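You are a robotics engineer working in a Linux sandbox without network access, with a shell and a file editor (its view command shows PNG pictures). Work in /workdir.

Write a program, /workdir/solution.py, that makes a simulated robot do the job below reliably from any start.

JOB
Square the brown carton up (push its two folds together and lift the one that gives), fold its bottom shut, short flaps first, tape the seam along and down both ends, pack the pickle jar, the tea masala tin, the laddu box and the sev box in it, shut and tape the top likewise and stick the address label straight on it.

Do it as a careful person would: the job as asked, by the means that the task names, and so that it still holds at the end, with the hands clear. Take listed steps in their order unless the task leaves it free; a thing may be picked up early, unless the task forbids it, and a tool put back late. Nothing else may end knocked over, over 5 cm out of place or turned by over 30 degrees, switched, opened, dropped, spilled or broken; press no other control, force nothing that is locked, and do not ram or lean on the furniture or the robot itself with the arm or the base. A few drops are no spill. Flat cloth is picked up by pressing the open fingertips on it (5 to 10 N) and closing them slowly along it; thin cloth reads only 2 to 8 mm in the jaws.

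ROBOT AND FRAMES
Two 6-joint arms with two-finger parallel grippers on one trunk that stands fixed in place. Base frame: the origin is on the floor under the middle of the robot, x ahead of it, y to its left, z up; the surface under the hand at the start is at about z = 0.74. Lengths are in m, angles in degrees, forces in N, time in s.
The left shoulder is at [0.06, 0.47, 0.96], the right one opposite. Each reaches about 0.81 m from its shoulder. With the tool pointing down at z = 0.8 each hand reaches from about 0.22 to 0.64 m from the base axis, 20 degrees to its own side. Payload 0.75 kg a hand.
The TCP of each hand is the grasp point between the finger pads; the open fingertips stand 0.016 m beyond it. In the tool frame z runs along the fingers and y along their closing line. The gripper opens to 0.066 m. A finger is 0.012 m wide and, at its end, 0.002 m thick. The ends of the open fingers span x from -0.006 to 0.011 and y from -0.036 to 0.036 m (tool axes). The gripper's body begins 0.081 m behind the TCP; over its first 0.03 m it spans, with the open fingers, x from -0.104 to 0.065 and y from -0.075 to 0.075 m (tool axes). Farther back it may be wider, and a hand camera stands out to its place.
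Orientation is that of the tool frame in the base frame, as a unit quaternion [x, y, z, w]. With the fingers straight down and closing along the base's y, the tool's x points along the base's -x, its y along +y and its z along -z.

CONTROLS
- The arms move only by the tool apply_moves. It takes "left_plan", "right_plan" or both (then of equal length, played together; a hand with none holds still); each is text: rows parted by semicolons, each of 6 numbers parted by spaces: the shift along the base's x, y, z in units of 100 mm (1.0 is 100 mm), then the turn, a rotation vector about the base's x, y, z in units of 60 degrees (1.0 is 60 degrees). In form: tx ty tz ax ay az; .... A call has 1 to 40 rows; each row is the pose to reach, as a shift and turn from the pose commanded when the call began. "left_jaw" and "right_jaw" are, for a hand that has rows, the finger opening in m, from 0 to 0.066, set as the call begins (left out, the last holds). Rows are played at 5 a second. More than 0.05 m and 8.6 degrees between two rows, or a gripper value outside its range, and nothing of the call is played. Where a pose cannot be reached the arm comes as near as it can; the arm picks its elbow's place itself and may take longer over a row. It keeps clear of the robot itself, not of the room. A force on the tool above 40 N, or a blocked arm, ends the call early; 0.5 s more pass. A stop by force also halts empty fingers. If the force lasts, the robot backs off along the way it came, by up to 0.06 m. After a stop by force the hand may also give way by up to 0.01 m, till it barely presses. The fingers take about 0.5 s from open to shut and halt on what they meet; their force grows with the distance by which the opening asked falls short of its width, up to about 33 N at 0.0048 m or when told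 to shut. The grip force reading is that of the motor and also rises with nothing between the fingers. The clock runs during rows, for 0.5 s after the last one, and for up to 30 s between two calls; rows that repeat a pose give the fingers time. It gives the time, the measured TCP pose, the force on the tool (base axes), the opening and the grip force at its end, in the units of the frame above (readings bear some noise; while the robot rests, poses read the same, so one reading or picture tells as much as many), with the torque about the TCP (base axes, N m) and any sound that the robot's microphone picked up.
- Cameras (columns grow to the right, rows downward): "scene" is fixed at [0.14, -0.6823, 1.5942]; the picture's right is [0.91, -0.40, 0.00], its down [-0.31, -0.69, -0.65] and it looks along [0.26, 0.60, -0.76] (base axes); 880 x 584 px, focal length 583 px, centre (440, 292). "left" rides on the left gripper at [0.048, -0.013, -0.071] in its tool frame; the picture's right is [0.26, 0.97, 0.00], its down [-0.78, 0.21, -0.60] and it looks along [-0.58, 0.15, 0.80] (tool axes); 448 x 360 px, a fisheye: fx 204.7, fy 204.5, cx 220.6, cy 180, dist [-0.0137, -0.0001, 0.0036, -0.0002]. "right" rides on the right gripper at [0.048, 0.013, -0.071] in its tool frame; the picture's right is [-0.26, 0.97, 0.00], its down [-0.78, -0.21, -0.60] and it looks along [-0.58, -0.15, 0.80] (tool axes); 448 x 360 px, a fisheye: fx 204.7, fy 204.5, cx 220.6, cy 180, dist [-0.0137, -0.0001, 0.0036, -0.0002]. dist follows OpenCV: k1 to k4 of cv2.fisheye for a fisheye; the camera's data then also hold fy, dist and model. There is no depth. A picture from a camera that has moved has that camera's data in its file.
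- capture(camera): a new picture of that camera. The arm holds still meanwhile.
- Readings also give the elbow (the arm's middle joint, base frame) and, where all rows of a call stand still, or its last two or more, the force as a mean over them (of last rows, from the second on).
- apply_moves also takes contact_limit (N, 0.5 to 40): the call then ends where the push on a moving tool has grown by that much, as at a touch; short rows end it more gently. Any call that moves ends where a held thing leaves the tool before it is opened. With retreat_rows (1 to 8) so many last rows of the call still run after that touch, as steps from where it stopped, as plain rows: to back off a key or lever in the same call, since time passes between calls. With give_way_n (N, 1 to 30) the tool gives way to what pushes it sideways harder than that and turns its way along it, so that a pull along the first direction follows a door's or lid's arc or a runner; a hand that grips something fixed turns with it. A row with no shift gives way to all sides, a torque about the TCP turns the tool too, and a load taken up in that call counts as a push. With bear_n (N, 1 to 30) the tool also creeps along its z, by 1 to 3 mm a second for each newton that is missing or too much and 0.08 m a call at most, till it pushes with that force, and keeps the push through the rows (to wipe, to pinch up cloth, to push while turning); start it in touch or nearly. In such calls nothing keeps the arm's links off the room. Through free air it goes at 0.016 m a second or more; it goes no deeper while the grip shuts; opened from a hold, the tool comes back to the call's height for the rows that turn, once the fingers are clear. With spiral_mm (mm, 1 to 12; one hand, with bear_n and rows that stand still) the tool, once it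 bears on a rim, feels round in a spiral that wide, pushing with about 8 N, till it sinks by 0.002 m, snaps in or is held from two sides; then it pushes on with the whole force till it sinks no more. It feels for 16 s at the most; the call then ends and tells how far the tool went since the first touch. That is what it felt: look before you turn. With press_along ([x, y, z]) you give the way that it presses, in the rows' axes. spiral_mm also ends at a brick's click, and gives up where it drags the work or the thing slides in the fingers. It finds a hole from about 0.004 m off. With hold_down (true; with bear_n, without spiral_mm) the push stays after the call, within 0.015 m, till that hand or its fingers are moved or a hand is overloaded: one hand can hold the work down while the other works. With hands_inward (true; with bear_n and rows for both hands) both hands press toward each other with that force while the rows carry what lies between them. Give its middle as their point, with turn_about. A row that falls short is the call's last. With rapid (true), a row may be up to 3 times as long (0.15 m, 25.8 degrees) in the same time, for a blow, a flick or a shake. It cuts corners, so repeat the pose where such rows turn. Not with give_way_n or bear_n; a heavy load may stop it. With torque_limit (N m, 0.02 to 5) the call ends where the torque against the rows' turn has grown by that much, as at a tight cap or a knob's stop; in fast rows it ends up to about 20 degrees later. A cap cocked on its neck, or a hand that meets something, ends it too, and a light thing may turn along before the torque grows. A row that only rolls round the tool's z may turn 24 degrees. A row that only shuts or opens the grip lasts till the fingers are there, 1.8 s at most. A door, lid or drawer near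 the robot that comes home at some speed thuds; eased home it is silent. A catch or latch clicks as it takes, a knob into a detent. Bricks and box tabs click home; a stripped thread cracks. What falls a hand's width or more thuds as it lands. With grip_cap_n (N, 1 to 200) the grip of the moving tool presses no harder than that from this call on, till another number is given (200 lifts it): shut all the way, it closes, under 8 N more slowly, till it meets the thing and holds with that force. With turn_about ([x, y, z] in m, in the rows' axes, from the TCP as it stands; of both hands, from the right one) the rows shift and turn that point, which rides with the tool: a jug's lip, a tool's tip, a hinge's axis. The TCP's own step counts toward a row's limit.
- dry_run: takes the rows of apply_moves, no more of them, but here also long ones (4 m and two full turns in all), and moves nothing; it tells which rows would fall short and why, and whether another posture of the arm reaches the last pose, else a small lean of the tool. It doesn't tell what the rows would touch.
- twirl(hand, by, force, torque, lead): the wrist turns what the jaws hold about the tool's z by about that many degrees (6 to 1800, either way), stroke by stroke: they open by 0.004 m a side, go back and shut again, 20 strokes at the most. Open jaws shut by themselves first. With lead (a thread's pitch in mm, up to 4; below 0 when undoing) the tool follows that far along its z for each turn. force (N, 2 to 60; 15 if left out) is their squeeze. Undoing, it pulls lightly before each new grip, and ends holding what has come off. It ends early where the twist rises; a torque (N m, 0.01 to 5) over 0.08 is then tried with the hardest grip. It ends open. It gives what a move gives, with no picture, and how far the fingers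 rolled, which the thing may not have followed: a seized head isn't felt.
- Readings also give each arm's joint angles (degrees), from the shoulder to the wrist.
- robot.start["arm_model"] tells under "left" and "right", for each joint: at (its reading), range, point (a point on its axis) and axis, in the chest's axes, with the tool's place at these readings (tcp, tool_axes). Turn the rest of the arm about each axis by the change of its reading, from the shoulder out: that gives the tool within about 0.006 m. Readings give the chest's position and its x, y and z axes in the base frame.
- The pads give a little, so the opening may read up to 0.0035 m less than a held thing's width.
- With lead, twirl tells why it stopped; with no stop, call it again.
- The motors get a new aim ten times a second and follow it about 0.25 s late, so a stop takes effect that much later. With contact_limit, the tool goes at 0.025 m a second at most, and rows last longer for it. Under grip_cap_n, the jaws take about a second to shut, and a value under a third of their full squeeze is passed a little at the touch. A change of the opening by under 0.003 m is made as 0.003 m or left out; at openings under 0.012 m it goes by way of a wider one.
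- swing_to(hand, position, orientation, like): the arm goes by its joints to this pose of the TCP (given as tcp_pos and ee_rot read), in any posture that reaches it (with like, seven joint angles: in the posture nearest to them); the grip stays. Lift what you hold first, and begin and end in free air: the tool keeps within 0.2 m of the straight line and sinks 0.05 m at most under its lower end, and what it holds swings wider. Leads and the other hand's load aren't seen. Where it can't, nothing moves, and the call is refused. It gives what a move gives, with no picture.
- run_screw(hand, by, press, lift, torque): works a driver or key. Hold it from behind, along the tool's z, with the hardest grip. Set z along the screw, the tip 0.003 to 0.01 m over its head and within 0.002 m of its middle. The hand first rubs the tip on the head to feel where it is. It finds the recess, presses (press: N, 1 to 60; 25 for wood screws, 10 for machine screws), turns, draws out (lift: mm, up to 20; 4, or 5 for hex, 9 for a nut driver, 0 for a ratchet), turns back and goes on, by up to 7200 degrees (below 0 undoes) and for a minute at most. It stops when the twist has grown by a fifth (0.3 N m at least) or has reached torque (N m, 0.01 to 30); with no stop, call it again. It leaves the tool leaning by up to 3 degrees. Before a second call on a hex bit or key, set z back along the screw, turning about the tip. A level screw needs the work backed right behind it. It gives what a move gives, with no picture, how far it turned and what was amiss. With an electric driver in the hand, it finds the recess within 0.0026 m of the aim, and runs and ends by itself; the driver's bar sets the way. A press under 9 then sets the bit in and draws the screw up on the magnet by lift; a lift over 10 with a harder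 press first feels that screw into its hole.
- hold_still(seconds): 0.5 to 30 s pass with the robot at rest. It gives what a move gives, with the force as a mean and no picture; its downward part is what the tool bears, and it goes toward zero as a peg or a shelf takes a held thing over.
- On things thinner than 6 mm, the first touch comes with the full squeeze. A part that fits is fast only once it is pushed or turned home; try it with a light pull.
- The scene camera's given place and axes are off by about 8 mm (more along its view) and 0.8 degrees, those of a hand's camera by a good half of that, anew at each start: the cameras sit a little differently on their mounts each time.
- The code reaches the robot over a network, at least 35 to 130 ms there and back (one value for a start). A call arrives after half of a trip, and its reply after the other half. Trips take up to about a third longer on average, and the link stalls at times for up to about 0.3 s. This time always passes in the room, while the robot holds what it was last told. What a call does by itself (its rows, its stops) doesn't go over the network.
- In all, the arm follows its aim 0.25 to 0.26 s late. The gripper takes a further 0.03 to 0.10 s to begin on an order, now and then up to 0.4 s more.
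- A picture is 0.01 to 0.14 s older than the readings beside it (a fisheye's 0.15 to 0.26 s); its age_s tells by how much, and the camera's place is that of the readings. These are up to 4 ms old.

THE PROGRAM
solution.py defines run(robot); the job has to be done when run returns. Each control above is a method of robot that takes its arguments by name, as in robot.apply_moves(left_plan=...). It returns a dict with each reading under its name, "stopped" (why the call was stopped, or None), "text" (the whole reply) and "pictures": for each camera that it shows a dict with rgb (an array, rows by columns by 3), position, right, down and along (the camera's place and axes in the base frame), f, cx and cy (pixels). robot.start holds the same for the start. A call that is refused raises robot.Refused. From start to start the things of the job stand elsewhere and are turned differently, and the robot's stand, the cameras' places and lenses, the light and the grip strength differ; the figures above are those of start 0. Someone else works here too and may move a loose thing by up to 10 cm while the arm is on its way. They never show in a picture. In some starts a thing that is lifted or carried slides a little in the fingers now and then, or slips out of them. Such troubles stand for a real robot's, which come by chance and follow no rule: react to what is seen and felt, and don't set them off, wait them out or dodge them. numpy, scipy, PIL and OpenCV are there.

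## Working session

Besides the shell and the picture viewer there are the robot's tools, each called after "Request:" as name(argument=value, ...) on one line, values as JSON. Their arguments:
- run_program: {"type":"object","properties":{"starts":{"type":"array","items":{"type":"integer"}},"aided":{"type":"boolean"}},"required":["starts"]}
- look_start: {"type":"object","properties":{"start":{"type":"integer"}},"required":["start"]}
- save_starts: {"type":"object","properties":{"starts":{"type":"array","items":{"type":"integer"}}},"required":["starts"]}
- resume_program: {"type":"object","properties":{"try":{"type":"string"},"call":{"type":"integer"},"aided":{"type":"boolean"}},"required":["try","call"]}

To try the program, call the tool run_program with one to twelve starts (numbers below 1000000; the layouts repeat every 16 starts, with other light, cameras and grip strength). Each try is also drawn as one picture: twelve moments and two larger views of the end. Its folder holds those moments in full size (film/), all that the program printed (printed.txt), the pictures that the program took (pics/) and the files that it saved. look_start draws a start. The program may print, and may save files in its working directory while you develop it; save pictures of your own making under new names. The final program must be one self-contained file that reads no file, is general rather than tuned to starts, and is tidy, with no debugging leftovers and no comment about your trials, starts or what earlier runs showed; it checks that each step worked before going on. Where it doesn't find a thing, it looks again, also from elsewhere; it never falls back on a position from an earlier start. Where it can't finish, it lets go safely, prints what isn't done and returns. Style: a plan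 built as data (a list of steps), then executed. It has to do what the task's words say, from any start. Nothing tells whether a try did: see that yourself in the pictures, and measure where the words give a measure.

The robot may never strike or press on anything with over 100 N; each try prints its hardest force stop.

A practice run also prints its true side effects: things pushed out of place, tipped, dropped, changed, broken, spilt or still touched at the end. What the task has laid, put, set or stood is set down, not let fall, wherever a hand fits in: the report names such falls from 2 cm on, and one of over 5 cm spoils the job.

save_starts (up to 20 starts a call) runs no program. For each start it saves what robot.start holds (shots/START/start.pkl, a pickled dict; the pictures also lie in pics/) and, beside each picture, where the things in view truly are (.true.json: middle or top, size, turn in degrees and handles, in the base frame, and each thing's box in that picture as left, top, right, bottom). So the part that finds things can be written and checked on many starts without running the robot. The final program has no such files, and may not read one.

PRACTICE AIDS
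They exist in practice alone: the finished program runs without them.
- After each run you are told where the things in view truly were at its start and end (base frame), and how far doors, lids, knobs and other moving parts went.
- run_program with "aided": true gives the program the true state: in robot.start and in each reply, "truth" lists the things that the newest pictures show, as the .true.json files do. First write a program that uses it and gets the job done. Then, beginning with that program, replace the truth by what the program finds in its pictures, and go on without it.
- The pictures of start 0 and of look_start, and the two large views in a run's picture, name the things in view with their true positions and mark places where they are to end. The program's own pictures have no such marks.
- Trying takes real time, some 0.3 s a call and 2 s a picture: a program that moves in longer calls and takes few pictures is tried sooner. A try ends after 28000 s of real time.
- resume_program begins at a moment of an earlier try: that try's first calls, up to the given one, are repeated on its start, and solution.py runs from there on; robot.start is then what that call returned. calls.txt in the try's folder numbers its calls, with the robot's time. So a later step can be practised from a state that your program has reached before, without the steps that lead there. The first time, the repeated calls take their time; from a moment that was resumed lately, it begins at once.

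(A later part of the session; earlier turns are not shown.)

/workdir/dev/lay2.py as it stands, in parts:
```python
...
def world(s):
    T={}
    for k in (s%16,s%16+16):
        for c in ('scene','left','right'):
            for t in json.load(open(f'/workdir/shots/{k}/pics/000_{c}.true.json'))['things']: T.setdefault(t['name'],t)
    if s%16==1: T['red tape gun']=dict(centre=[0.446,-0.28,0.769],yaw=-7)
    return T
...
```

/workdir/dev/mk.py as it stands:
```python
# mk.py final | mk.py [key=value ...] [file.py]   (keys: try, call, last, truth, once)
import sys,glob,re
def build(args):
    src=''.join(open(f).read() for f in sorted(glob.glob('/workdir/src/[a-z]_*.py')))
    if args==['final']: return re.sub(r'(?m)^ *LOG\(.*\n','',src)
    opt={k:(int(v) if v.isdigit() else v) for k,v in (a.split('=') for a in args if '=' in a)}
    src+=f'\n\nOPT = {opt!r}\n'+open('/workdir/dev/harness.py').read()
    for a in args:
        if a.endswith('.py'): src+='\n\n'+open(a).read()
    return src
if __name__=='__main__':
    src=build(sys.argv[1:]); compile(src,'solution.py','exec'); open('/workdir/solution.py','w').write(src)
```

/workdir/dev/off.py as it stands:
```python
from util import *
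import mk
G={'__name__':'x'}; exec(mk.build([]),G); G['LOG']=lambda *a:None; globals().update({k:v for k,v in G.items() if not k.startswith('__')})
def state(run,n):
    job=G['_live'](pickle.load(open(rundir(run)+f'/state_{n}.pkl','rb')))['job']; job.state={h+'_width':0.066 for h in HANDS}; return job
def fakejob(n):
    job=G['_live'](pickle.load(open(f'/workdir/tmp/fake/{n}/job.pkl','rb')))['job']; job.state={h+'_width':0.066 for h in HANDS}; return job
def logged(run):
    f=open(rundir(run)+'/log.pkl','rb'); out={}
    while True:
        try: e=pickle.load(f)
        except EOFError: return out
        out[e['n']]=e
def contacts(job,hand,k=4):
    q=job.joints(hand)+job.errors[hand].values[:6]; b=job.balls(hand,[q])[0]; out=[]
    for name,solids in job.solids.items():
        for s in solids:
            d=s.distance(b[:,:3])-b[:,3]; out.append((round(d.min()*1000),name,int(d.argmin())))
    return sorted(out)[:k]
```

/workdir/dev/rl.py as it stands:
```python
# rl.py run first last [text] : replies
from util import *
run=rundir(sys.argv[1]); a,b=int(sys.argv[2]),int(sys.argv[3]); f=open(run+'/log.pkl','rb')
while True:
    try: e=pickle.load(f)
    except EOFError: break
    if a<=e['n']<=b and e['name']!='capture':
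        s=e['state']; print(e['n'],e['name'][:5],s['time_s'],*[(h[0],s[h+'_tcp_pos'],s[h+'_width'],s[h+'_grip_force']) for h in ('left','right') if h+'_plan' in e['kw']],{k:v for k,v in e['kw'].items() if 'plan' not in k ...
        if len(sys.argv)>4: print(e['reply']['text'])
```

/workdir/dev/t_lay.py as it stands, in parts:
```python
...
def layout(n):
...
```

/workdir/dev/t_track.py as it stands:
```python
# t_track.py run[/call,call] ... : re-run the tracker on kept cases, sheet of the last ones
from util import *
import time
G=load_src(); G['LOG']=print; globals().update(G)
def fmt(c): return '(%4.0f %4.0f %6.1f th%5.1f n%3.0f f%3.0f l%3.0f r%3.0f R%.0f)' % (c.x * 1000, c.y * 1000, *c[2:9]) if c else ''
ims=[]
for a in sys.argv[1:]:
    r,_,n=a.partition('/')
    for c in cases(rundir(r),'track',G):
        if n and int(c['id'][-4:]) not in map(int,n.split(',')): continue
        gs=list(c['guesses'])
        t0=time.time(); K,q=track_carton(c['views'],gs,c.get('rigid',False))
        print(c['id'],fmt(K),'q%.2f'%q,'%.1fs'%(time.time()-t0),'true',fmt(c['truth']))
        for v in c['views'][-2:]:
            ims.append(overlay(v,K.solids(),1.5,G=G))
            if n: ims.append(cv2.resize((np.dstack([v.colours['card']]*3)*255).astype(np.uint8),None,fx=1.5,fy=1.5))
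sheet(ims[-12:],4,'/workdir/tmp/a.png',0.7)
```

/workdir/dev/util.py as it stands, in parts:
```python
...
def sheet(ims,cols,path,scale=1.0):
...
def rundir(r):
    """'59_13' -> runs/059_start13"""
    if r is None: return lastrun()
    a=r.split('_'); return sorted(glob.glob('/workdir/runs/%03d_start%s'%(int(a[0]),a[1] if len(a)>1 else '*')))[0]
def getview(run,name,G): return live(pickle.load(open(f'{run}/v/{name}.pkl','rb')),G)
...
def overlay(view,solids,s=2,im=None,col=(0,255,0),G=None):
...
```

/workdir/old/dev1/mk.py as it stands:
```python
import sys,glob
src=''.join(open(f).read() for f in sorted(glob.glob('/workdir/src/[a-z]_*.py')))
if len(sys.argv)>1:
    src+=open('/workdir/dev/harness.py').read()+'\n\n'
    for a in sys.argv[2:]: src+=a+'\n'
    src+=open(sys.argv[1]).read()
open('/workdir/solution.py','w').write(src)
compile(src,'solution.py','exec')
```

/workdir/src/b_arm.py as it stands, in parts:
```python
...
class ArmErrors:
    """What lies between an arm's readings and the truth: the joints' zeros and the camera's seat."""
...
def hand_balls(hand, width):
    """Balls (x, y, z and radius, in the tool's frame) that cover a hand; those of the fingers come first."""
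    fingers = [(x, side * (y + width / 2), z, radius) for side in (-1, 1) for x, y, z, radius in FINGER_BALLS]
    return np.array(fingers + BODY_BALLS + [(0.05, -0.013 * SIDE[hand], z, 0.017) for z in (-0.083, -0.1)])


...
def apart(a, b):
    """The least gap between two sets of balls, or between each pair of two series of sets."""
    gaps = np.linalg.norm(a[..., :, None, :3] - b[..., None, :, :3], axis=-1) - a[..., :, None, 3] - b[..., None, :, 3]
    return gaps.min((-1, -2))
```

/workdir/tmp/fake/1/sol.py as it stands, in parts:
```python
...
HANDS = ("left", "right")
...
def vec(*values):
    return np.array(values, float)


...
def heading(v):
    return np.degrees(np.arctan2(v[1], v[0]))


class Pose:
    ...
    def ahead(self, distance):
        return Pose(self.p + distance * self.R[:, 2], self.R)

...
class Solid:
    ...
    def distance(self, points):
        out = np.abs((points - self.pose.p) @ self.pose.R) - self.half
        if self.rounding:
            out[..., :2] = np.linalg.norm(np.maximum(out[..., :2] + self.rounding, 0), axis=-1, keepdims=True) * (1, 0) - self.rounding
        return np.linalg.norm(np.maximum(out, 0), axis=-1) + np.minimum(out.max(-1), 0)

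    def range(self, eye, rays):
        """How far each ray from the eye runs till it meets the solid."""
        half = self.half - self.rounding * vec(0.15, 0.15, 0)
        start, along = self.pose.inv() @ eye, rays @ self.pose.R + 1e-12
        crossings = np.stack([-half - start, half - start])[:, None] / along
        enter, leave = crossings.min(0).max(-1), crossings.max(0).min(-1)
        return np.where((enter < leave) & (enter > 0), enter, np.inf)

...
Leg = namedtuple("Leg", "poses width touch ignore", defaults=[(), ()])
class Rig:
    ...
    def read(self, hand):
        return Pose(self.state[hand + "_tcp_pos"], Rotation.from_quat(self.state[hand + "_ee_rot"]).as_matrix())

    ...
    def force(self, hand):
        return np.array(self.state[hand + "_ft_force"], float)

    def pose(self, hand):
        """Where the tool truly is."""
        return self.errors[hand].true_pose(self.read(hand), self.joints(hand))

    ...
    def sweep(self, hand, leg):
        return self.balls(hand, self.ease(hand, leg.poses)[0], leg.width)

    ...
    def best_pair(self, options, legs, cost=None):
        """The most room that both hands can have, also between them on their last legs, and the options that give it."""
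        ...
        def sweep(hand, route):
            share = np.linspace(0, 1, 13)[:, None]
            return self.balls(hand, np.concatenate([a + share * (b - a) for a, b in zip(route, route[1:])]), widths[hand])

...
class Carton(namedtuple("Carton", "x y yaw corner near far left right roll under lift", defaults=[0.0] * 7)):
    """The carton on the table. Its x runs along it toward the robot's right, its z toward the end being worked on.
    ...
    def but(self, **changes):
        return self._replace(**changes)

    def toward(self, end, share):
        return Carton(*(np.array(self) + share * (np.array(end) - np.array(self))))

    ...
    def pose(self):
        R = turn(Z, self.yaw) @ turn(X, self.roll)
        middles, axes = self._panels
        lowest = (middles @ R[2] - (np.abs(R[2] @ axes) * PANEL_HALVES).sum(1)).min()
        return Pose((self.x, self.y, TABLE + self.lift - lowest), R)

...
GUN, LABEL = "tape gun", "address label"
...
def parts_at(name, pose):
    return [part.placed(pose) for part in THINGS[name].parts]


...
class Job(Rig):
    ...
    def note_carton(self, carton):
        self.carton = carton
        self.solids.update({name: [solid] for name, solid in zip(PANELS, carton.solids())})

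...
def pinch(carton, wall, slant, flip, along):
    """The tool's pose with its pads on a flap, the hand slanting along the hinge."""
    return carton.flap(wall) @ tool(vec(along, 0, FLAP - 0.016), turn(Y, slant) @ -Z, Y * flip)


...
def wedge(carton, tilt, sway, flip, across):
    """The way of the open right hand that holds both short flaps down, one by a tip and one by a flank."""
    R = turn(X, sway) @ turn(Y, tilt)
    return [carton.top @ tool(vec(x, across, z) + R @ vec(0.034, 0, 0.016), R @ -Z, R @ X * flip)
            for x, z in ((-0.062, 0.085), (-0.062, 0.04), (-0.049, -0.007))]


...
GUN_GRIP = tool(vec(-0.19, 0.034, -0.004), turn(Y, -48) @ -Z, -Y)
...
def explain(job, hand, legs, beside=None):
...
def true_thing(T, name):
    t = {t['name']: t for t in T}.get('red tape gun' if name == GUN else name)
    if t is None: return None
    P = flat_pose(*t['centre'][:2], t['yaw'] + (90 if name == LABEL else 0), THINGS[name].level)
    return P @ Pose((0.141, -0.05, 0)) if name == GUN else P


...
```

```bash
cd /workdir/dev; python3 t_track.py 76_0/103,118 76_9/149; python3 t_ev.py v 76 77; python3 rl.py 76_9 206 213 t | cut -c1-260
```

```text
076_0/0103 ( 409  -77  -31.8 th 86.9 n -1 f  1 l 23 r 58 R0) q0.70 0.3s true ( 410  -74  -32.9 th 87.4 n -1 f -1 l 76 r 71 R0)
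076_0/0118 ( 408  -77  -31.4 th 86.8 n -0 f  2 l 75 r 76 R0) q0.72 0.3s true ( 409  -74  -33.0 th 87.4 n -1 f -1 l 76 r 76 R0)
076_9/0149 ( 426 -116  -45.3 th 87.0 n -2 f  1 l 68 r 11 R0) q0.73 0.3s true ( 422 -113  -45.7 th 87.2 n -1 f -0 l 72 r 73 R0)
134 right: q [0.43 0.6  0.68 0.72 0.79] 9 wrong: q [0.69 0.68 0.68 0.61 0.59 0.59 0.47 0.47 0.15]
rms [1.12 0.86 0.51 0.63 2.16 3.73 1.92 1.75]
077_15/0070 q0.15 e4.1 ( 420   74 -119.9 th 19.8 n  1 f  0 l  0 r  1 R90) ( 397   66 -107.7 th 29.0 n  1 f  0 l  0 r  1 R90) False
077_2/0046 q0.43 e0.8 ( 414   91  -63.1 th  2.0 n  0 f  0 l  0 r  0 R90) ( 426   91  -62.0 th  2.0 n  0 f  0 l  0 r -0 R90) True
077_3/0189 q0.47 e1.2 ( 456   67  -88.1 th  9.7 n  0 f  0 l  0 r  1 R90) ( 448   66  -87.9 th 15.7 n  0 f  0 l  0 r  1 R90) False
076_4/0130 q0.47 e1.0 ( 390   10  -89.7 th 90.4 n-15 f  7 l -0 r  0 R0) ( 388    9  -89.2 th 90.9 n  0 f  0 l  1 r -1 R0) False
076_9/0083 q0.57 e0.9 ( 426  -45  -62.1 th  1.5 n  2 f-28 l  2 r -0 R90) ( 423  -46  -63.3 th  2.0 n  2 f  0 l  0 r  0 R90) True
076_14/0146 q0.57 e0.4 ( 392   14  -89.6 th 90.4 n -4 f  5 l  2 r  0 R0) ( 387    9  -90.0 th 89.6 n  0 f  0 l  1 r -1 R0) False
076_5/0144 q0.69 e1.9 ( 374  -73  -34.0 th 88.5 n -2 f -1 l 79 r111 R0) ( 374  -68  -33.7 th 87.4 n -1 f -1 l 79 r 82 R0) False
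076_2/0130 q0.68 e1.1 ( 439   63  -63.7 th  0.8 n  9 f-32 l -0 r -0 R90) ( 442   62  -63.0 th  2.0 n  9 f  0 l  0 r -0 R90) True
076_5/0365 q0.68 e2.2 ( 377  -16  -88.2 th 90.3 n 23 f  1 l -3 r -2 R0) ( 376  -13  -88.4 th 90.4 n-10 f -3 l -4 r -2 R0) False
076_2/0152 q0.61 e1.0 ( 445   55  -65.1 th  1.0 n  4 f-31 l  1 r -0 R90) ( 448   55  -64.1 th  2.0 n  4 f  0 l  0 r  0 R90) True
076_5/0161 q0.59 e1.3 ( 379  -75  -33.2 th 90.4 n 50 f 52 l 68 r 80 R0) ( 379  -70  -32.7 th 89.6 n 53 f 52 l 87 r 87 R0) False
076_2/0149 q0.59 e1.1 ( 443   53  -64.7 th  1.3 n  9 f-32 l -0 r -0 R90) ( 448   55  -64.2 th  2.0 n  0 f  0 l  0 r  0 R90) False
076_4/0130 q0.47 e1.0 ( 390   10  -89.7 th 90.4 n-15 f  7 l -0 r  0 R0) ( 388    9  -89.2 th 90.9 n  0 f  0 l  1 r -1 R0) False
077_3/0189 q0.47 e1.2 ( 456   67  -88.1 th  9.7 n  0 f  0 l  0 r  1 R90) ( 448   66  -87.9 th 15.7 n  0 f  0 l  0 r  1 R90) False
077_15/0070 q0.15 e4.1 ( 420   74 -119.9 th 19.8 n  1 f  0 l  0 r  1 R90) ( 397   66 -107.7 th 29.0 n  1 f  0 l  0 r  1 R90) False
207 apply 444.7 ('r', [0.4506, -0.3032, 0.9126], 0.0657, 0.0) {'right_jaw': 0.066} 
time_s: 444.7
left_tcp_pos: [0.4044, 0.0199, 1.0468]
left_ee_rot: [0.36, 0.908, -0.163, 0.142]
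left_ft_force: [-2.9, 4.5, -1.6]
left_mean force: [-3.27, 3.79, -1.74]
left_torque: [-0.11, -0.09, 0.05]
left_width: 0.066
left_grip_force: 0.1
left_joint angles: [49.6, 26.9, 0.0, 57.8, 9.1, 72.1, 5.2]
left_elbow: [0.1831, 0.326, 1.2011]
right_tcp_pos: [0.4506, -0.3032, 0.9126]
right_ee_rot: [-0.119, 0.992, 0.051, -0.011]
right_ft_force: [0.7, 0.5, 1.2]
right_mean force: [0.67, 0.16, 1.25]
right_torque: [0.02, -0.09, -0.01]
right_width: 0.0657
right_grip_force: 0.0
right_joint angles: [20.3, 17.6, 0.0, 95.3, 6.6, 67.1, 4.0]
right_elbow: [0.1979, -0.419, 1.2282]
right joints allow a turn about the tool's z of: [170.0, -180.0]
chest position: [0.0, 0.0001, 0.96]
chest axes: [[1.0, 0.0, 0.0], [0.0, 1.0, 0.0], [0.0, 0.0, 1.0]]
209 apply 451.5 ('r', [0.3806, -0.3155, 0.8467], 0.0495, 0.1) {'right_jaw': 0.05} 
time_s: 451.5
left_tcp_pos: [0.4044, 0.0189, 1.0472]
left_ee_rot: [0.361, 0.908, -0.16, 0.144]
left_ft_force: [-0.7, 1.7, -0.1]
left_mean force: [-0.96, 1.27, -0.22]
left_torque: [-0.01, -0.02, 0.0]
left_width: 0.066
left_grip_force: 0.1
left_joint angles: [49.7, 27.0, 0.0, 57.6, 8.7, 72.2, 5.4]
left_elbow: [0.182, 0.326, 1.1999]
right_tcp_pos: [0.3806, -0.3155, 0.8467]
right_ee_rot: [0.913, 0.079, 0.401, -0.005]
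right_ft_force: [2.7, 2.4, -2.9]
right_mean force: [2.64, 2.31, -2.71]
right_torque: [0.01, -0.06, -0.04]
right_width: 0.0495
right_grip_force: 0.1
right_joint angles: [38.7, 6.2, 0.0, 147.7, -122.6, 28.4, -34.4]
right_elbow: [0.1321, -0.413, 1.252]
right joints allow a turn about the tool's z of: [210.0, -140.0]
chest position: [0.0, 0.0001, 0.96]
chest axes: [[1.0, 0.0, 0.0], [0.0, 1.0, 0.0], [0.0, 0.0, 1.0]]
211 apply 453.0 ('r', [0.3832, -0.3108, 0.8043], 0.0495, 0.1) {} 
time_s: 453.0
left_tcp_pos: [0.4043, 0.0188, 1.0469]
left_ee_rot: [0.361, 0.908, -0.16, 0.144]
left_ft_force: [-0.5, 0.2, -0.5]
left_torque: [-0.01, -0.01, 0.0]
left_width: 0.066
left_grip_force: 0.1
left_joint angles: [49.8, 27.0, 0.0, 57.6, 8.7, 72.2, 5.4]
left_elbow: [0.1822, 0.325, 1.2]
right_tcp_pos: [0.3832, -0.3108, 0.8043]
right_ee_rot: [0.904, 0.065, 0.422, -0.019]
right_ft_force: [-1.9, -0.6, 2.2]
right_torque: [0.01, 0.11, 0.01]
right_width: 0.0495
right_grip_force: 0.1
right_joint angles: [39.5, 18.8, 0.0, 147.9, -139.2, 39.3, -12.9]
right_elbow: [0.1782, -0.373, 1.225]
right joints allow a turn about the tool's z of: [180.0, -160.0]
chest position: [0.0, 0.0001, 0.96]
chest axes: [[1.0, 0.0, 0.0], [0.0, 1.0, 0.0], [0.0, 0.0, 1.0]]
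212 apply 455.0 ('r', [0.3821, -0.3102, 0.782], 0.0495, 0.1) {} 
time_s: 455.0
left_tcp_pos: [0.4043, 0.0188, 1.0468]
left_ee_rot: [0.361, 0.908, -0.16, 0.143]
left_ft_force: [-0.6, 0.9, -1.3]
left_torque: [-0.05, -0.04, 0.02]
left_width: 0.066
left_grip_force: 0.0
left_joint angles: [49.8, 27.0, 0.0, 57.6, 8.7, 72.2, 5.4]
left_elbow: [0.1822, 0.325, 1.2]
right_tcp_pos: [0.3821, -0.3102, 0.782]
right_ee_rot: [0.901, 0.079, 0.426, -0.008]
right_ft_force: [-1.8, 0.4, 5.3]
right_torque: [-0.58, 0.43, -0.17]
right_width: 0.0495
right_grip_force: 0.1
right_joint angles: [40.3, 25.1, 0.0, 147.2, -141.6, 44.3, -10.1]
right_elbow: [0.198, -0.3528, 1.2059]
right joints allow a turn about the tool's z of: [180.0, -160.0]
chest position: [-0.0001, 0.0002, 0.96]
chest axes: [[1.0, 0.0, 0.0001], [0.0, 1.0, -0.0001], [-0.0001, 0.0001, 1.0]]
stops so far: 1, the hardest at 46 N
stopped in row 5 (right hand): the force on the tool passed its limit at 46 N (the readings are from after the stop); the commanded pose is now the measured one
213 hold_ 457.1 {'seconds': 1.5} 
time_s: 457.1
left_tcp_pos: [0.4043, 0.0187, 1.047]
left_ee_rot: [0.361, 0.907, -0.16, 0.144]
left_ft_force: [-0.2, 1.0, -0.6]
left_mean force: [-0.75, 0.88, -0.63]
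left_torque: [-0.02, -0.01, -0.01]
left_width: 0.066
left_grip_force: 0.1
left_joint angles: [49.8, 27.1, 0.0, 57.5, 8.7, 72.2, 5.4]
left_elbow: [0.1822, 0.325, 1.2]
right_tcp_pos: [0.3816, -0.3105, 0.7821]
right_ee_rot: [0.901, 0.076, 0.426, -0.008]
right_ft_force: [2.1, 0.4, -2.4]
right_mean force: [2.21, 0.56, -1.64]
right_torque: [-0.09, 0.0, 0.06]
right_width: 0.0495
right_grip_force: 0.2
right_joint angles: [40.5, 25.1, 0.0, 147.2, -141.2, 44.3, -10.1]
right_elbow: [0.1979, -0.3522, 1.2059]
chest position: [0.0, 0.0001, 0.96]
chest axes: [[1.0, 0.0, 0.0], [0.0, 1.0, 0.0], [0.0, 0.0, 1.0]]
stops so far: 1, the hardest at 46 N
```

View /workdir/tmp/a.png

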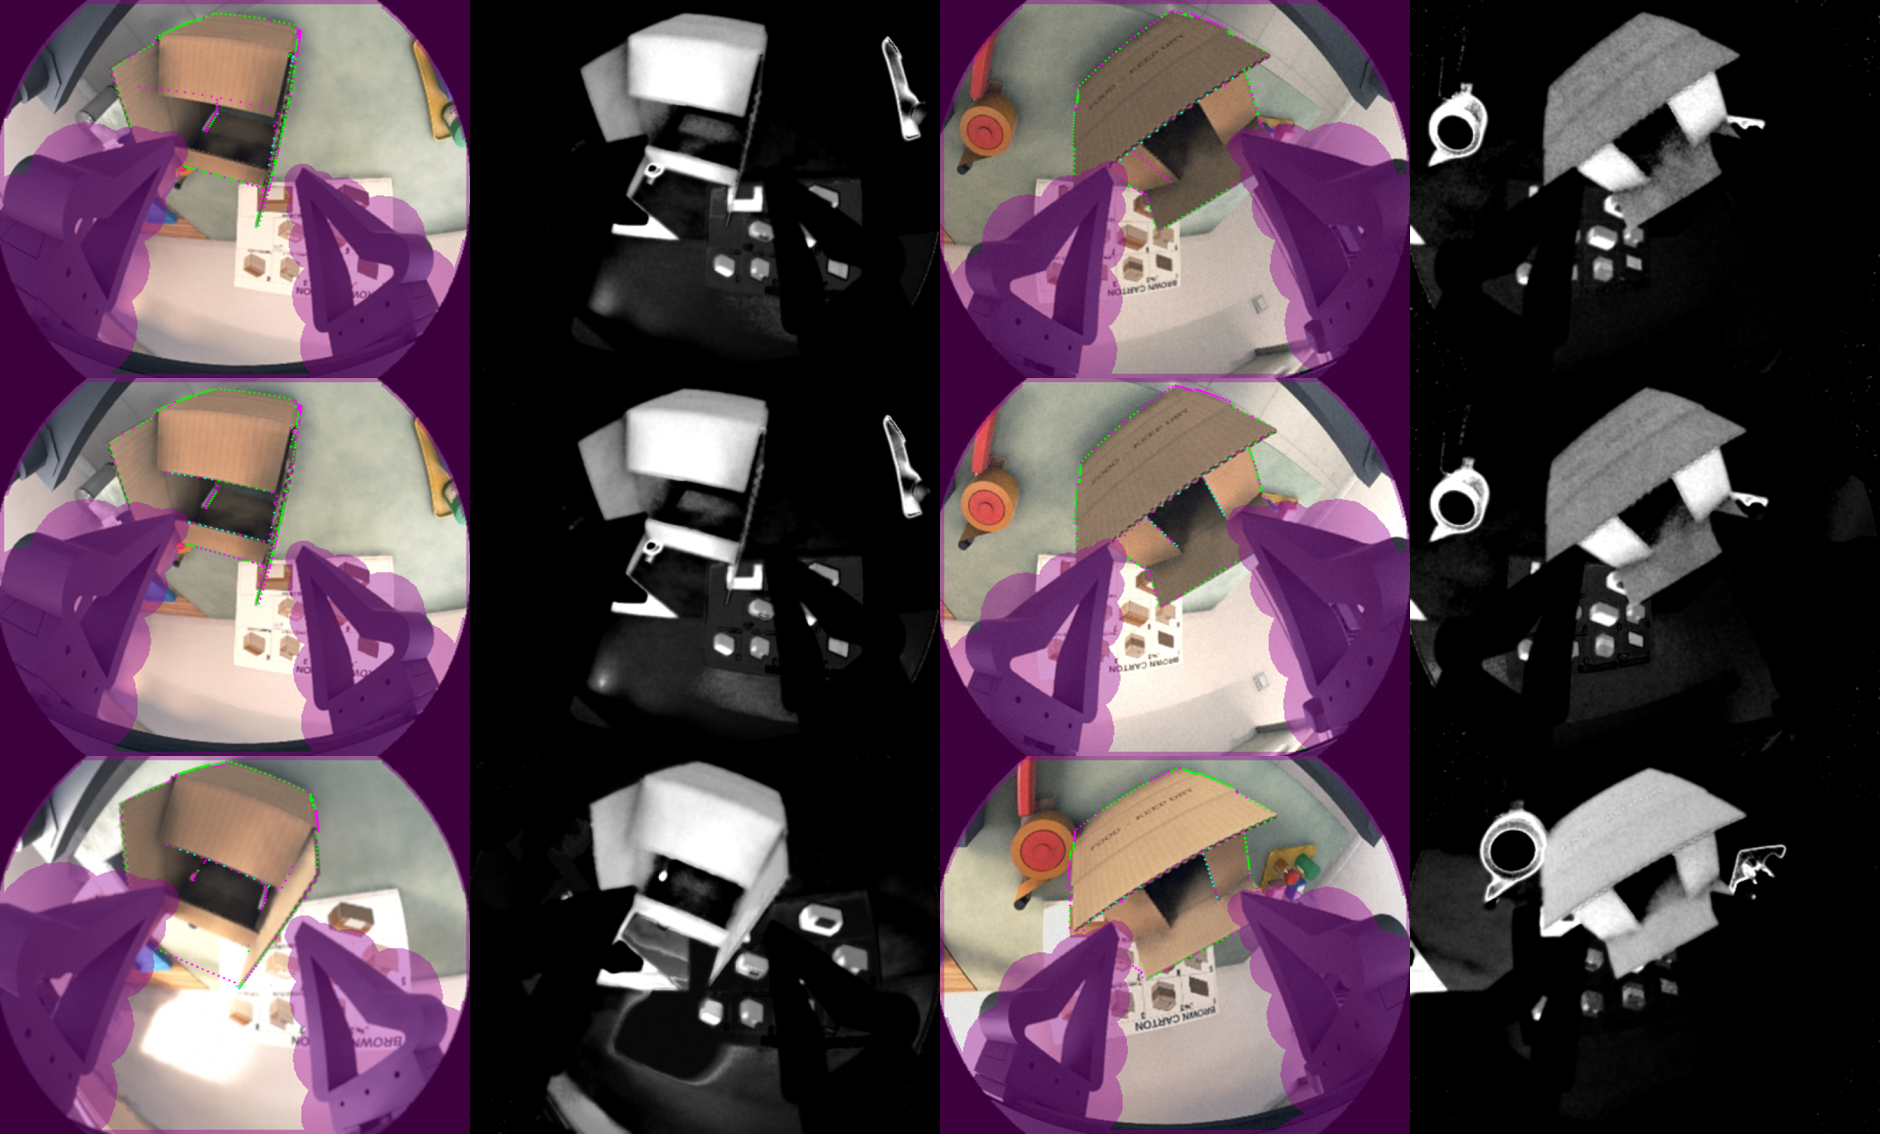

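```bash
cd /workdir/dev; cat > /tmp/t.py <<'E'
from off import *
for run,n,ks in (('76_9',206,(211,212,226,240)),('76_5',161,(166,167,168))):
    job=state(run,n); L=logged(run)
    print(run,'edge',job.edge.p,heading(job.edge.R[:,0]),'gun',job.places[GUN].p, job.errors['right'].values[:6])
    for k in ks:
        job.state=L[k]['state']; P=job.pose('right'); print(k,L[k]['name'],P.p,np.degrees(np.arccos(-P.R[2,2])).round(1),P@vec(-0.104,0,-0.081),P@vec(-0.104,0,-0.14),job.force('right'),contacts(job,'right'))
E
PYTHONPATH=/workdir/dev:$PYTHONPATH python3 /tmp/t.py; ls ../runs/076_start9/film; grep -n " mv" ../runs/076_start9/log.txt | awk '$3>=164 && $3<=181' | cut -c1-200;  grep -n "choose" ../runs/076_start9/log.txt | grep -i "long" | cut -c1-260
```

```text
76_9 edge [ 0.204 -0.232  0.74 ] 0.0 gun [ 0.5694 -0.3338  0.7685] [-0.7764  0.1667  0.149   1.9365 -1.1877  1.5854]
211 apply_moves [ 0.3812 -0.3198  0.7991] 48.3 [ 0.2519 -0.329   0.7753] [ 0.208  -0.3325  0.8145] [-1.9 -0.6  2.2] [(8, 'tape gun', 0), (9, 'tape gun', 36), (23, 'tape gun', 0), (24, 'address label', 13)]
212 apply_moves [ 0.3803 -0.32    0.777 ] 48.9 [ 0.2515 -0.3321  0.7521] [ 0.2071 -0.3349  0.7909] [-1.8  0.4  5.3] [(-4, 'tape gun', 34), (8, 'address label', 22), (9, 'tape gun', 0), (17, 'address label', 22)]
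226 apply_moves [ 0.3815 -0.3191  0.7785] 49.5 [ 0.2527 -0.3286  0.752 ] [ 0.2079 -0.3316  0.7903] [-2.8  1.3  6.2] [(-5, 'tape gun', 36), (7, 'tape gun', 0), (8, 'address label', 22), (18, 'address label', 22)]
240 apply_moves [ 0.3817 -0.3193  0.7781] 49.6 [ 0.253  -0.3294  0.7514] [ 0.2081 -0.3319  0.7896] [-2.7  0.2  4.1] [(-6, 'tape gun', 34), (7, 'tape gun', 0), (8, 'address label', 22), (19, 'address label', 22)]
76_5 edge [ 0.252 -0.052  0.74 ] 0.0 gun [ 0.586  -0.3524  0.7705] [ 0.2697  0.0037  0.4026 -1.2555 -0.4709 -0.5414]
166 apply_moves [ 0.4046 -0.2975  0.795 ] 48.1 [ 0.2754 -0.2855  0.7717] [ 0.2317 -0.2815  0.8112] [-1.1 -1.8  1.2] [(4, 'tape gun', 36), (9, 'tape gun', 0), (25, 'tape gun', 0), (38, 'tape gun', 9)]
167 apply_moves [ 0.4022 -0.2964  0.7657] 48.5 [ 0.2732 -0.2839  0.7416] [ 0.2293 -0.2799  0.7807] [-1.1 -2.5  1.4] [(-3, 'tape gun', 36), (9, 'tape gun', 9), (11, 'table', 36), (11, 'tape gun', 0)]
168 apply_moves [ 0.403  -0.295   0.7659] 48.6 [ 0.274  -0.2831  0.7415] [ 0.2299 -0.2794  0.7806] [-2.6 -1.1  3.1] [(-9, 'tape gun', 9), (9, 'tape gun', 9), (11, 'table', 36), (11, 'tape gun', 0)]
00_0s.png
01_21s.png
02_48s.png
03_81s.png
04_105s.png
05_134s.png
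06_175s.png
07_224s.png
08_288s.png
09_403s.png
10_504s.png
11_595s.png
189:   mv 165 ('l', [-4, 0, 1, 0, 0, -1], [3, -5, 1]) ('r', [-1, 0, -2, 0, 0, 0], [-6, -4, -2])
190:   mv 166 ('l', [3, 1, -1, 0, 0, 0], [-3, 4, 0])
191:   mv 167 ('l', [0, 0, 0, 0, 0, 0], [-3, 4, 0])
192:   mv 168 ('r', [-2, 2, 5, 1, -1, 1], [0, 3, 9])
193:   mv 169 ('l', [2, 1, 3, -1, 0, 0], [0, 5, 3])
194:   mv 170 ('r', [0, 0, 2, 0, 0, 0], [0, -1, -3])
196:   mv 171 ('r', [0, -1, -3, 0, 0, -1], [3, 0, 2])
197:   mv 172 ('r', [-4, -5, 5, 0, 0, 0], [-7, -12, 11])
198:   mv 173 ('l', [3, 4, 2, 0, 0, 0], [4, -3, 0])
199:   mv 174 ('l', [-5, -6, -2, 0, 0, -1], [2, -4, 0])
201:   mv 175 ('l', [0, 2, -4, 1, 1, 1], [-6, 5, -1])
202:   mv 176 ('l', [9, 1, 40, -3, -3, 0], [2, 0, 24])
203:   mv 178 ('l', [0, -1, 1, 0, 0, 0], [4, -5, 0]) ('r', [-1, 0, 4, 0, 0, 0], [0, 1, -2])
206:   mv 179 ('l', [0, -1, 8, 0, 0, 0], [-1, 2, -2]) ('r', [0, 1, 0, 0, 0, 0], [3, 3, 1])
188:  choose fold_long_flaps 0.0033 [((0.0169), (-45, 1, -0.08), ''), ((0.0033), (24, -10, -1, -0.02), '<4 L0@2 ball36 near flap>')]
195:  choose push_long_flap right 0.0193 (0.0, (-135.335408069587), 5, 30, 180) 
200:  choose push_long_flap left 0.0192 (0.0, (44.664591930412996), 15, 45, 315) 
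218:  choose fold_long_flaps -0.0006 [((0.0186), (-45, 1, -0.08), ''), ((-0.0006), (24, 10, 1, -0.02), '<3 L0@2 ball21 near flap>')]
225:  choose push_long_flap right 0.0197 (0.0, (-106.15581755309447), 5, 15, 135) 
230:  choose push_long_flap left 0.0172 (-0.02, (73.84418244690553), 35, 30, 270) 
```

```bash
cd /workdir/dev; cat > /tmp/t.py <<'E'
from off import *
run='76_9'; job=state(run,206); L=logged(run)
print(job.places[LABEL].p, heading(job.places[LABEL].R[:,0]))
job.state=L[212]['state']; P=job.pose('right')
print([ (P@vec(x,y,z)).round(3) for x in (-0.025,0.025) for y in (-0.075,0.075) for z in (-0.081,)])
for k in L:
    for t in L[k]['reply'].get('truth',[]) or []:
        if ('label' in t['name'] or 'gun' in t['name']) and k in (208,210): print(k,t)
R=rundir(run); ims=[]
for n in ('0208_right','0210_right'):
    v=getview(R,n,G); ims.append(overlay(v,parts_at(LABEL,job.places[LABEL])+parts_at(GUN,job.places[GUN]),1.6,G=G))
ims.append(np.array(Image.open(R+'/film/10_504s.png').convert('RGB')))
sheet(ims,3,'/workdir/tmp/a.png',0.8)
E
PYTHONPATH=/workdir/dev:$PYTHONPATH python3 /tmp/t.py; grep "address" ../runs/076_start9/log.txt
```

```text
[ 0.3329 -0.4546  0.811 ] -9.617126783808164
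[array([ 0.297, -0.251,  0.809]), array([ 0.31 , -0.401,  0.814]), array([ 0.329, -0.247,  0.847]), array([ 0.342, -0.397,  0.851])]
208 {'name': 'address label', 'centre': [0.332, -0.454, 0.815], 'size': [0.076, 0.114, 0.0], 'yaw': -100.0, 'tilt': 0, 'foot_top_z': [0.814, 0.816]}
208 {'name': 'red tape gun', 'centre': [0.419, -0.3, 0.769], 'size': [0.307, 0.125, 0.058], 'yaw': 4.0, 'tilt': 0, 'foot_top_z': [0.74, 0.798], 'handles': [[0.327, -0.324, 0.769]]}
208 {'name': 'label feeder', 'centre': [0.357, -0.458, 0.777], 'size': [0.12, 0.118, 0.075], 'yaw': -100.0, 'tilt': 0, 'foot_top_z': [0.74, 0.815]}
210 {'name': 'address label', 'centre': [0.332, -0.454, 0.815], 'size': [0.076, 0.114, 0.0], 'yaw': -100.0, 'tilt': 0, 'foot_top_z': [0.814, 0.816]}
210 {'name': 'red tape gun', 'centre': [0.419, -0.3, 0.769], 'size': [0.307, 0.125, 0.058], 'yaw': 4.0, 'tilt': 0, 'foot_top_z': [0.74, 0.798], 'handles': [[0.327, -0.324, 0.769]]}
210 {'name': 'label feeder', 'centre': [0.357, -0.458, 0.777], 'size': [0.12, 0.118, 0.075], 'yaw': -100.0, 'tilt': 0, 'foot_top_z': [0.74, 0.815]}
  find [42] address label [ 333. -455.] -9.6 q0.66 0.8s err [ 1. -1.] 0.4
```

View /workdir/tmp/a.png

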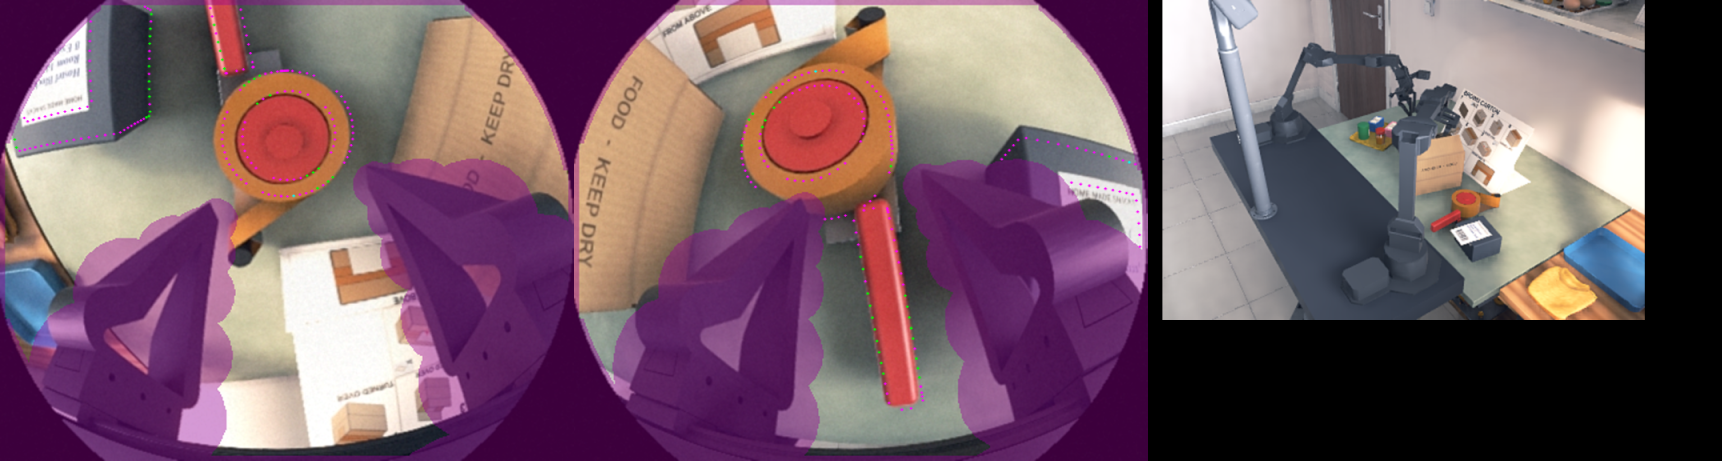

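```bash
cd /workdir/dev; cat lay2.py | head -30; cat t_lay.py | head -40; cat > /tmp/t.py <<'E'
from off import *
from lay2 import world
for n in range(16):
    T=world(n)
    for k,t in T.items(): t['name']=k
    g=true_thing(list(T.values()),GUN); l=true_thing(list(T.values()),LABEL)
    if g is None or l is None: print(n,'missing',g is None,l is None); continue
    b=hand_balls('right',0.05); P=g@GUN_GRIP; pts=P@b[:,:3]
    d=np.min([s.distance(pts)-b[:,3] for s in parts_at(LABEL,l)],0)
    print(n,'gun',g.p[:2].round(3),round(heading(g.R[:,0])),'label',l.p[:2].round(3),round(heading(l.R[:,0])),'gap',round(d.min()*1000),d.argmin(),'grip',P.p.round(3))
E
PYTHONPATH=/workdir/dev:$PYTHONPATH python3 /tmp/t.py
```

```text
from util import *
def world(s):
    T={}
    for k in (s%16,s%16+16):
        for c in ('scene','left','right'):
            for t in json.load(open(f'/workdir/shots/{k}/pics/000_{c}.true.json'))['things']: T.setdefault(t['name'],t)
    if s%16==1: T['red tape gun']=dict(centre=[0.446,-0.28,0.769],yaw=-7)
    return T
if __name__=='__main__':
    names=set()
    for s in range(16):
        T=world(s); names|=set(T)
        f=lambda n:('%.3f,%.3f/%d'%(*T[n]['centre'][:2],T[n]['yaw']) if n in T else '-')
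        print(s,'front',f('brown carton'),'gun',f('red tape gun'),'label',f('address label'),'feed',f('label feeder'),'tray',f('yellow tray'),'leaf',*[f(n) for n in T if 'leaf' in n or 'instr' in n or 'sheet' in n])
    print(sorted(n for n in names if 'brown carton' not in n)); T=world(0); print(T['address label'],T.get('label feeder'),world(2).get('label feeder'))
from off import *
from lay2 import world
from util import start_view
def layout(n):
    T=world(n)
    if 'red tape gun' not in T: T['red tape gun']=dict(centre=[0.46,T['address label']['centre'][1]+0.17,0.769],yaw=-2)
    if 'address label' not in T: T['address label']=dict(centre=[0.39,T['red tape gun']['centre'][1]-0.17,0.815],yaw=-95)
    for k,t in T.items(): t['name']=k
    job=Job(type('R',(),dict(start=pickle.load(open(f'/workdir/shots/{n}/start.pkl','rb')))))
    c,_=true_carton(list(T.values()),Carton(0,0,0,2)); job.note_carton(c)
    job.edge=find_table_edge([start_view(n,'scene',G)])
    for name in THINGS: job.note_thing(name,true_thing(list(T.values()),name))
    return job,T
def draw(job,T=None,S=500,extra=()):
    im=np.full((int(.55*S),int(1.0*S),3),255,np.uint8)
    def px(p): p=np.asarray(p); return np.stack([(0.47-p[...,1])*S,(0.72-p[...,0])*S],-1).round().astype(np.int32)
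    if T:
        for k,t in T.items():
            if 'tray' in k:
                s=block((0,0,0),t['size']).placed(flat_pose(*t['centre'][:2],t['yaw'])); cv2.polylines(im,[cv2.convexHull(px(s.corners()))],True,(150,150,150))
    for name,solids in job.solids.items():
        if name in('table','leaflet'): continue
        for s in solids: cv2.polylines(im,[cv2.convexHull(px(s.corners()))],True,(160,100,0) if name in PANELS else (0,0,200))
    for s in extra: cv2.polylines(im,[cv2.convexHull(px(s.corners()))],True,(0,200,0))
    cv2.line(im,*[tuple(map(int,px(job.edge@(Y*k)))) for k in (-.6,.6)],(0,0,0))
    return im
if __name__=='__main__':
    ims=[]
    for n in range(16):
        job,T=layout(n); im=draw(job,T); cv2.putText(im,str(n),(5,20),0,.7,(0,0,0),2); ims.append(im)
        f=Folds(job.carton).frame
        def gap(u): return [min((s.distance(f@vec(u,v,0.01)),name) for name in THINGS for s in job.solids[name])[0] for v in (-.03,0,.03)]
        tray=([t for k,t in T.items() if 'tray' in k]+[dict(size=[.2,.22,.012],centre=[9,9,0],yaw=0)])[0]; s=block((0,0,0),tray['size']).placed(flat_pose(*tray['centre'][:2],tray['yaw']))
        print(n,fmt(job.carton)[:16],'left',np.round(gap(0),3),'tray',np.round([s.distance(f@vec(0,v,0.003)) for v in (-.118,0,.118)],3),'right',np.round(gap(.35),3))
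    cv2.imwrite('/workdir/tmp/a.png',np.vstack([np.hstack(ims[i:i+4]) for i in range(0,16,4)])[...,::-1])
0 gun [ 0.63  -0.375] 1 label [ 0.427 -0.499] -5 gap 29 29 grip [ 0.439 -0.344  0.765]
1 gun [ 0.58  -0.347] -7 label [ 0.382 -0.46 ] 8 gap 50 29 grip [ 0.395 -0.29   0.765]
2 gun [ 0.579 -0.241] -6 label [ 0.44  -0.348] 0 gap 67 15 grip [ 0.394 -0.188  0.765]
3 missing True False
4 missing True False
5 gun [ 0.582 -0.347] -6 label [ 0.383 -0.459] 6 gap 44 29 grip [ 0.397 -0.294  0.765]
6 gun [ 0.636 -0.337] -3 label [ 0.452 -0.46 ] 5 gap 51 29 grip [ 0.448 -0.293  0.765]
7 gun [ 0.569 -0.338] 3 label [ 0.412 -0.458] 4 gap 42 29 grip [ 0.378 -0.314  0.765]
8 missing True False
9 missing True False
10 missing True False
11 missing True False
12 gun [ 0.588 -0.237] 0 label [ 0.38  -0.349] 2 gap 17 29 grip [ 0.398 -0.203  0.765]
13 gun [ 0.554 -0.405] -4 label [ 0.402 -0.495] -4 gap 41 15 grip [ 0.367 -0.358  0.765]
14 missing True False
15 gun [ 0.579 -0.372] 1 label [ 0.39  -0.503] 2 gap 40 29 grip [ 0.388 -0.341  0.765]
```

```bash
cd /workdir/dev; cat > mklay.py <<'E'
# gathers the first truth of each thing from aided runs -> layouts.pkl
from off import *
out={}
for d in sorted(glob.glob('/workdir/runs/*_start*')):
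    s=int(d.split('start')[1])%16
    if not os.path.exists(d+'/log.pkl') or int(os.path.basename(d)[:3])<56: continue
    f=open(d+'/log.pkl','rb')
    while True:
        try: e=pickle.load(f)
        except Exception: break
        if e['n']>46: break
        for t in e['reply'].get('truth',[]) or []:
            if 'carton' not in t['name']: out.setdefault(s,{}).setdefault(t['name'],t)
pickle.dump(out,open('layouts.pkl','wb'))
for s in sorted(out): print(s,[k for k in ('red tape gun','address label','yellow tray') if k not in out[s]],end='; ')
E
python3 mklay.py; python3 - <<'E'
import re
s=open('lay2.py').read()
s=s.replace("    if s%16==1:","    for k,t in pickle.load(open('/workdir/dev/layouts.pkl','rb')).get(s%16,{}).items(): T.setdefault(k,t)\n    if s%16==1:")
open('lay2.py','w').write(s)
E
PYTHONPATH=/workdir/dev:$PYTHONPATH python3 /tmp/t.py | cut -c1-90; grep -h "station" ../tmp/fake/*/log.txt | tr '\n' ' '
```

```text
0 []; 1 []; 2 []; 3 []; 4 []; 5 []; 8 []; 9 []; 12 []; 13 []; 14 []; 15 []; 0 gun [ 0.63  -0.375] 1 label [ 0.427 -0.499] -5 gap 29 29 grip [ 0.439 -0.344  0.765]
1 gun [ 0.58  -0.347] -7 label [ 0.382 -0.46 ] 8 gap 50 29 grip [ 0.395 -0.29   0.765]
2 gun [ 0.579 -0.241] -6 label [ 0.44  -0.348] 0 gap 67 15 grip [ 0.394 -0.188  0.765]
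3 gun [ 0.601 -0.404] 0 label [ 0.393 -0.495] 0 gap 6 29 grip [ 0.411 -0.37   0.765]
4 gun [ 0.549 -0.303] -2 label [ 0.387 -0.401] 5 gap 38 16 grip [ 0.36  -0.262  0.765]
5 gun [ 0.582 -0.347] -6 label [ 0.383 -0.459] 6 gap 44 29 grip [ 0.397 -0.294  0.765]
6 gun [ 0.636 -0.337] -3 label [ 0.452 -0.46 ] 5 gap 51 29 grip [ 0.448 -0.293  0.765]
7 gun [ 0.569 -0.338] 3 label [ 0.412 -0.458] 4 gap 42 29 grip [ 0.378 -0.314  0.765]
8 gun [ 0.601 -0.304] 0 label [ 0.393 -0.395] 0 gap 6 29 grip [ 0.411 -0.27   0.765]
9 gun [ 0.563 -0.332] 6 label [ 0.332 -0.454] -10 gap -1 29 grip [ 0.371 -0.318  0.765]
10 missing True False
11 missing True False
12 gun [ 0.588 -0.237] 0 label [ 0.38  -0.349] 2 gap 17 29 grip [ 0.398 -0.203  0.765]
13 gun [ 0.554 -0.405] -4 label [ 0.402 -0.495] -4 gap 41 15 grip [ 0.367 -0.358  0.765]
14 gun [ 0.668 -0.26 ] 7 label [ 0.374 -0.402] -3 gap 11 29 grip [ 0.475 -0.25   0.765]
15 gun [ 0.579 -0.372] 1 label [ 0.39  -0.503] 2 gap 40 29 grip [ 0.388 -0.341  0.765]
  station [  0.39  -0.07 -32.  ] 0.0141   station [  0.405  -0.07  -32.   ] 0.0134   station [  0.375  -0.07  -32.   ] 0.0145   station [  0.39  -0.07 -32.  ] 0.0141   station [  0.375  -0.07  -32.   ] 0.0145   station [  0.39  -0.07 -32.  ] 0.0141   station [  0.375  -0.07  -32.   ] 0.0145   station [  0.39  -0.07 -32.  ] 0.0141   station [  0.36  -0.03 -26.  ] 0.0109   station [  0.39  -0.01 -26.  ] 0.005   station [  0.375  -0.07  -32.   ] 0.0107   station [  0.375  -0.07  -32.   ] 0.0107   station [  0.375  -0.07  -32.   ] 0.0145   station [  0.39  -0.07 -32.  ] 0.0141   station [  0.36  -0.01 -26.  ] 0.0084   station [  0.375  -0.01  -26.   ] 0.004   station [  0.375  -0.07  -32.   ] 0.0145   station [  0.39  -0.07 -32.  ] 0.0141   station [  0.375  -0.05  -32.   ] 0.0145   station [  0.39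  -0.05 -32.  ] 0.0141   station [  0.375  -0.07  -32.   ] 0.0145   station [  0.39  -0.07 -32.  ] 0.0141   station [  0.405  -0.07  -32.   ] 0.0132   station [  0.42  -0.07 -32.  ] 0.0127   station [  0.375  -0.07  -32.   ] 0.0145   station [  0.39  -0.07 -32.  ] 0.0141   station [  0.375  -0.05  -32.   ] 0.0145   station [  0.39  -0.05 -32.  ] 0.0141   station [  0.375  -0.07  -32.   ] 0.0145   station [  0.39  -0.07 -32.  ] 0.0141 
```

```bash
cd /workdir/dev; cat > /tmp/t.py <<'E'
from t_lay import *
job,T=layout(5)
for h in HANDS: job.errors[h]=ArmErrors(h)
for st in ((0.375,-0.07,-32),(0.405,-0.07,-32),(0.375,-0.01,-26)):
  carton=Carton(*st,90,0,0,75,75,0,0)
  for final in (38,44,48,52):
    arc=[carton.toward(carton.but(far=float(final)),s) for s in np.linspace(0,1,3)]
    def legs(hand,*option):
        if hand=='right': return [Leg(wedge(carton,*option),0.066,ignore=("left flap","right flap"))]
        grips=[pinch(step,'far',*option) for step in arc]
        return [Leg([grips[0].ahead(-0.04),grips[0]],0.03,ignore=("far flap","left flap","right flap")),Leg(grips,0.004,ignore=("far flap","left flap","right flap"))]
    job.note_carton(arc[-1])
    room,o=job.best_pair({"left":list(product(range(-75,61,15),(1,-1),(-0.09,-0.08,-0.06))),"right":list(product((24,28),range(-30,31,10),(1,-1),(-0.03,-0.02,-0.01,0)))},legs)
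    print(st,final,round(room,4),o,[explain(job,h,legs(h,*o[h])) for h in HANDS], round(apart(job.sweep('left',legs('left',*o['left'])[-1]),job.sweep('right',legs('right',*o['right'])[-1])).min(),3))
E
PYTHONPATH=/workdir/dev:$PYTHONPATH python3 /tmp/t.py
```

```text
(0.375, -0.07, -32) 38 0.0034 {'left': (-45, 1, -0.08), 'right': (28, -20, -1, -0.03)} ['', '<4 L0@2 ball19 far flap>'] 0.026
(0.375, -0.07, -32) 44 0.0016 {'left': (-45, 1, -0.08), 'right': (24, -10, -1, -0.02)} ['', '<2 L0@2 ball18 far flap>'] 0.015
(0.375, -0.07, -32) 48 0.0037 {'left': (-45, 1, -0.08), 'right': (24, 10, 1, -0.01)} ['', ''] 0.017
(0.375, -0.07, -32) 52 0.003 {'left': (-60, -1, -0.09), 'right': (24, 10, 1, -0.02)} ['', ''] 0.045
(0.405, -0.07, -32) 38 0.0019 {'left': (-45, 1, -0.08), 'right': (24, -10, -1, -0.02)} ['', '<2 L0@2 ball38 near flap>'] 0.017
(0.405, -0.07, -32) 44 0.0016 {'left': (-45, 1, -0.08), 'right': (24, -10, -1, -0.02)} ['', '<2 L0@2 ball18 far flap>'] 0.015
(0.405, -0.07, -32) 48 0.0037 {'left': (-45, 1, -0.08), 'right': (24, 10, 1, -0.01)} ['', ''] 0.017
(0.405, -0.07, -32) 52 0.003 {'left': (-60, 1, -0.09), 'right': (24, 10, 1, -0.02)} ['', ''] 0.045
(0.375, -0.01, -26) 38 0.0 {'left': (-45, 1, -0.08), 'right': (24, 10, 1, -0.02)} ['', '<4 L0@2 ball38 far flap>'] 0.028
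(0.375, -0.01, -26) 44 0.0011 {'left': (-45, 1, -0.08), 'right': (24, 10, 1, -0.02)} ['', '<5 L0@2 ball38 far flap>'] 0.024
(0.375, -0.01, -26) 48 0.0036 {'left': (-45, 1, -0.08), 'right': (24, 10, 1, -0.01)} ['', ''] 0.017
(0.375, -0.01, -26) 52 0.003 {'left': (-60, -1, -0.09), 'right': (24, 10, 1, -0.02)} ['', ''] 0.045
```

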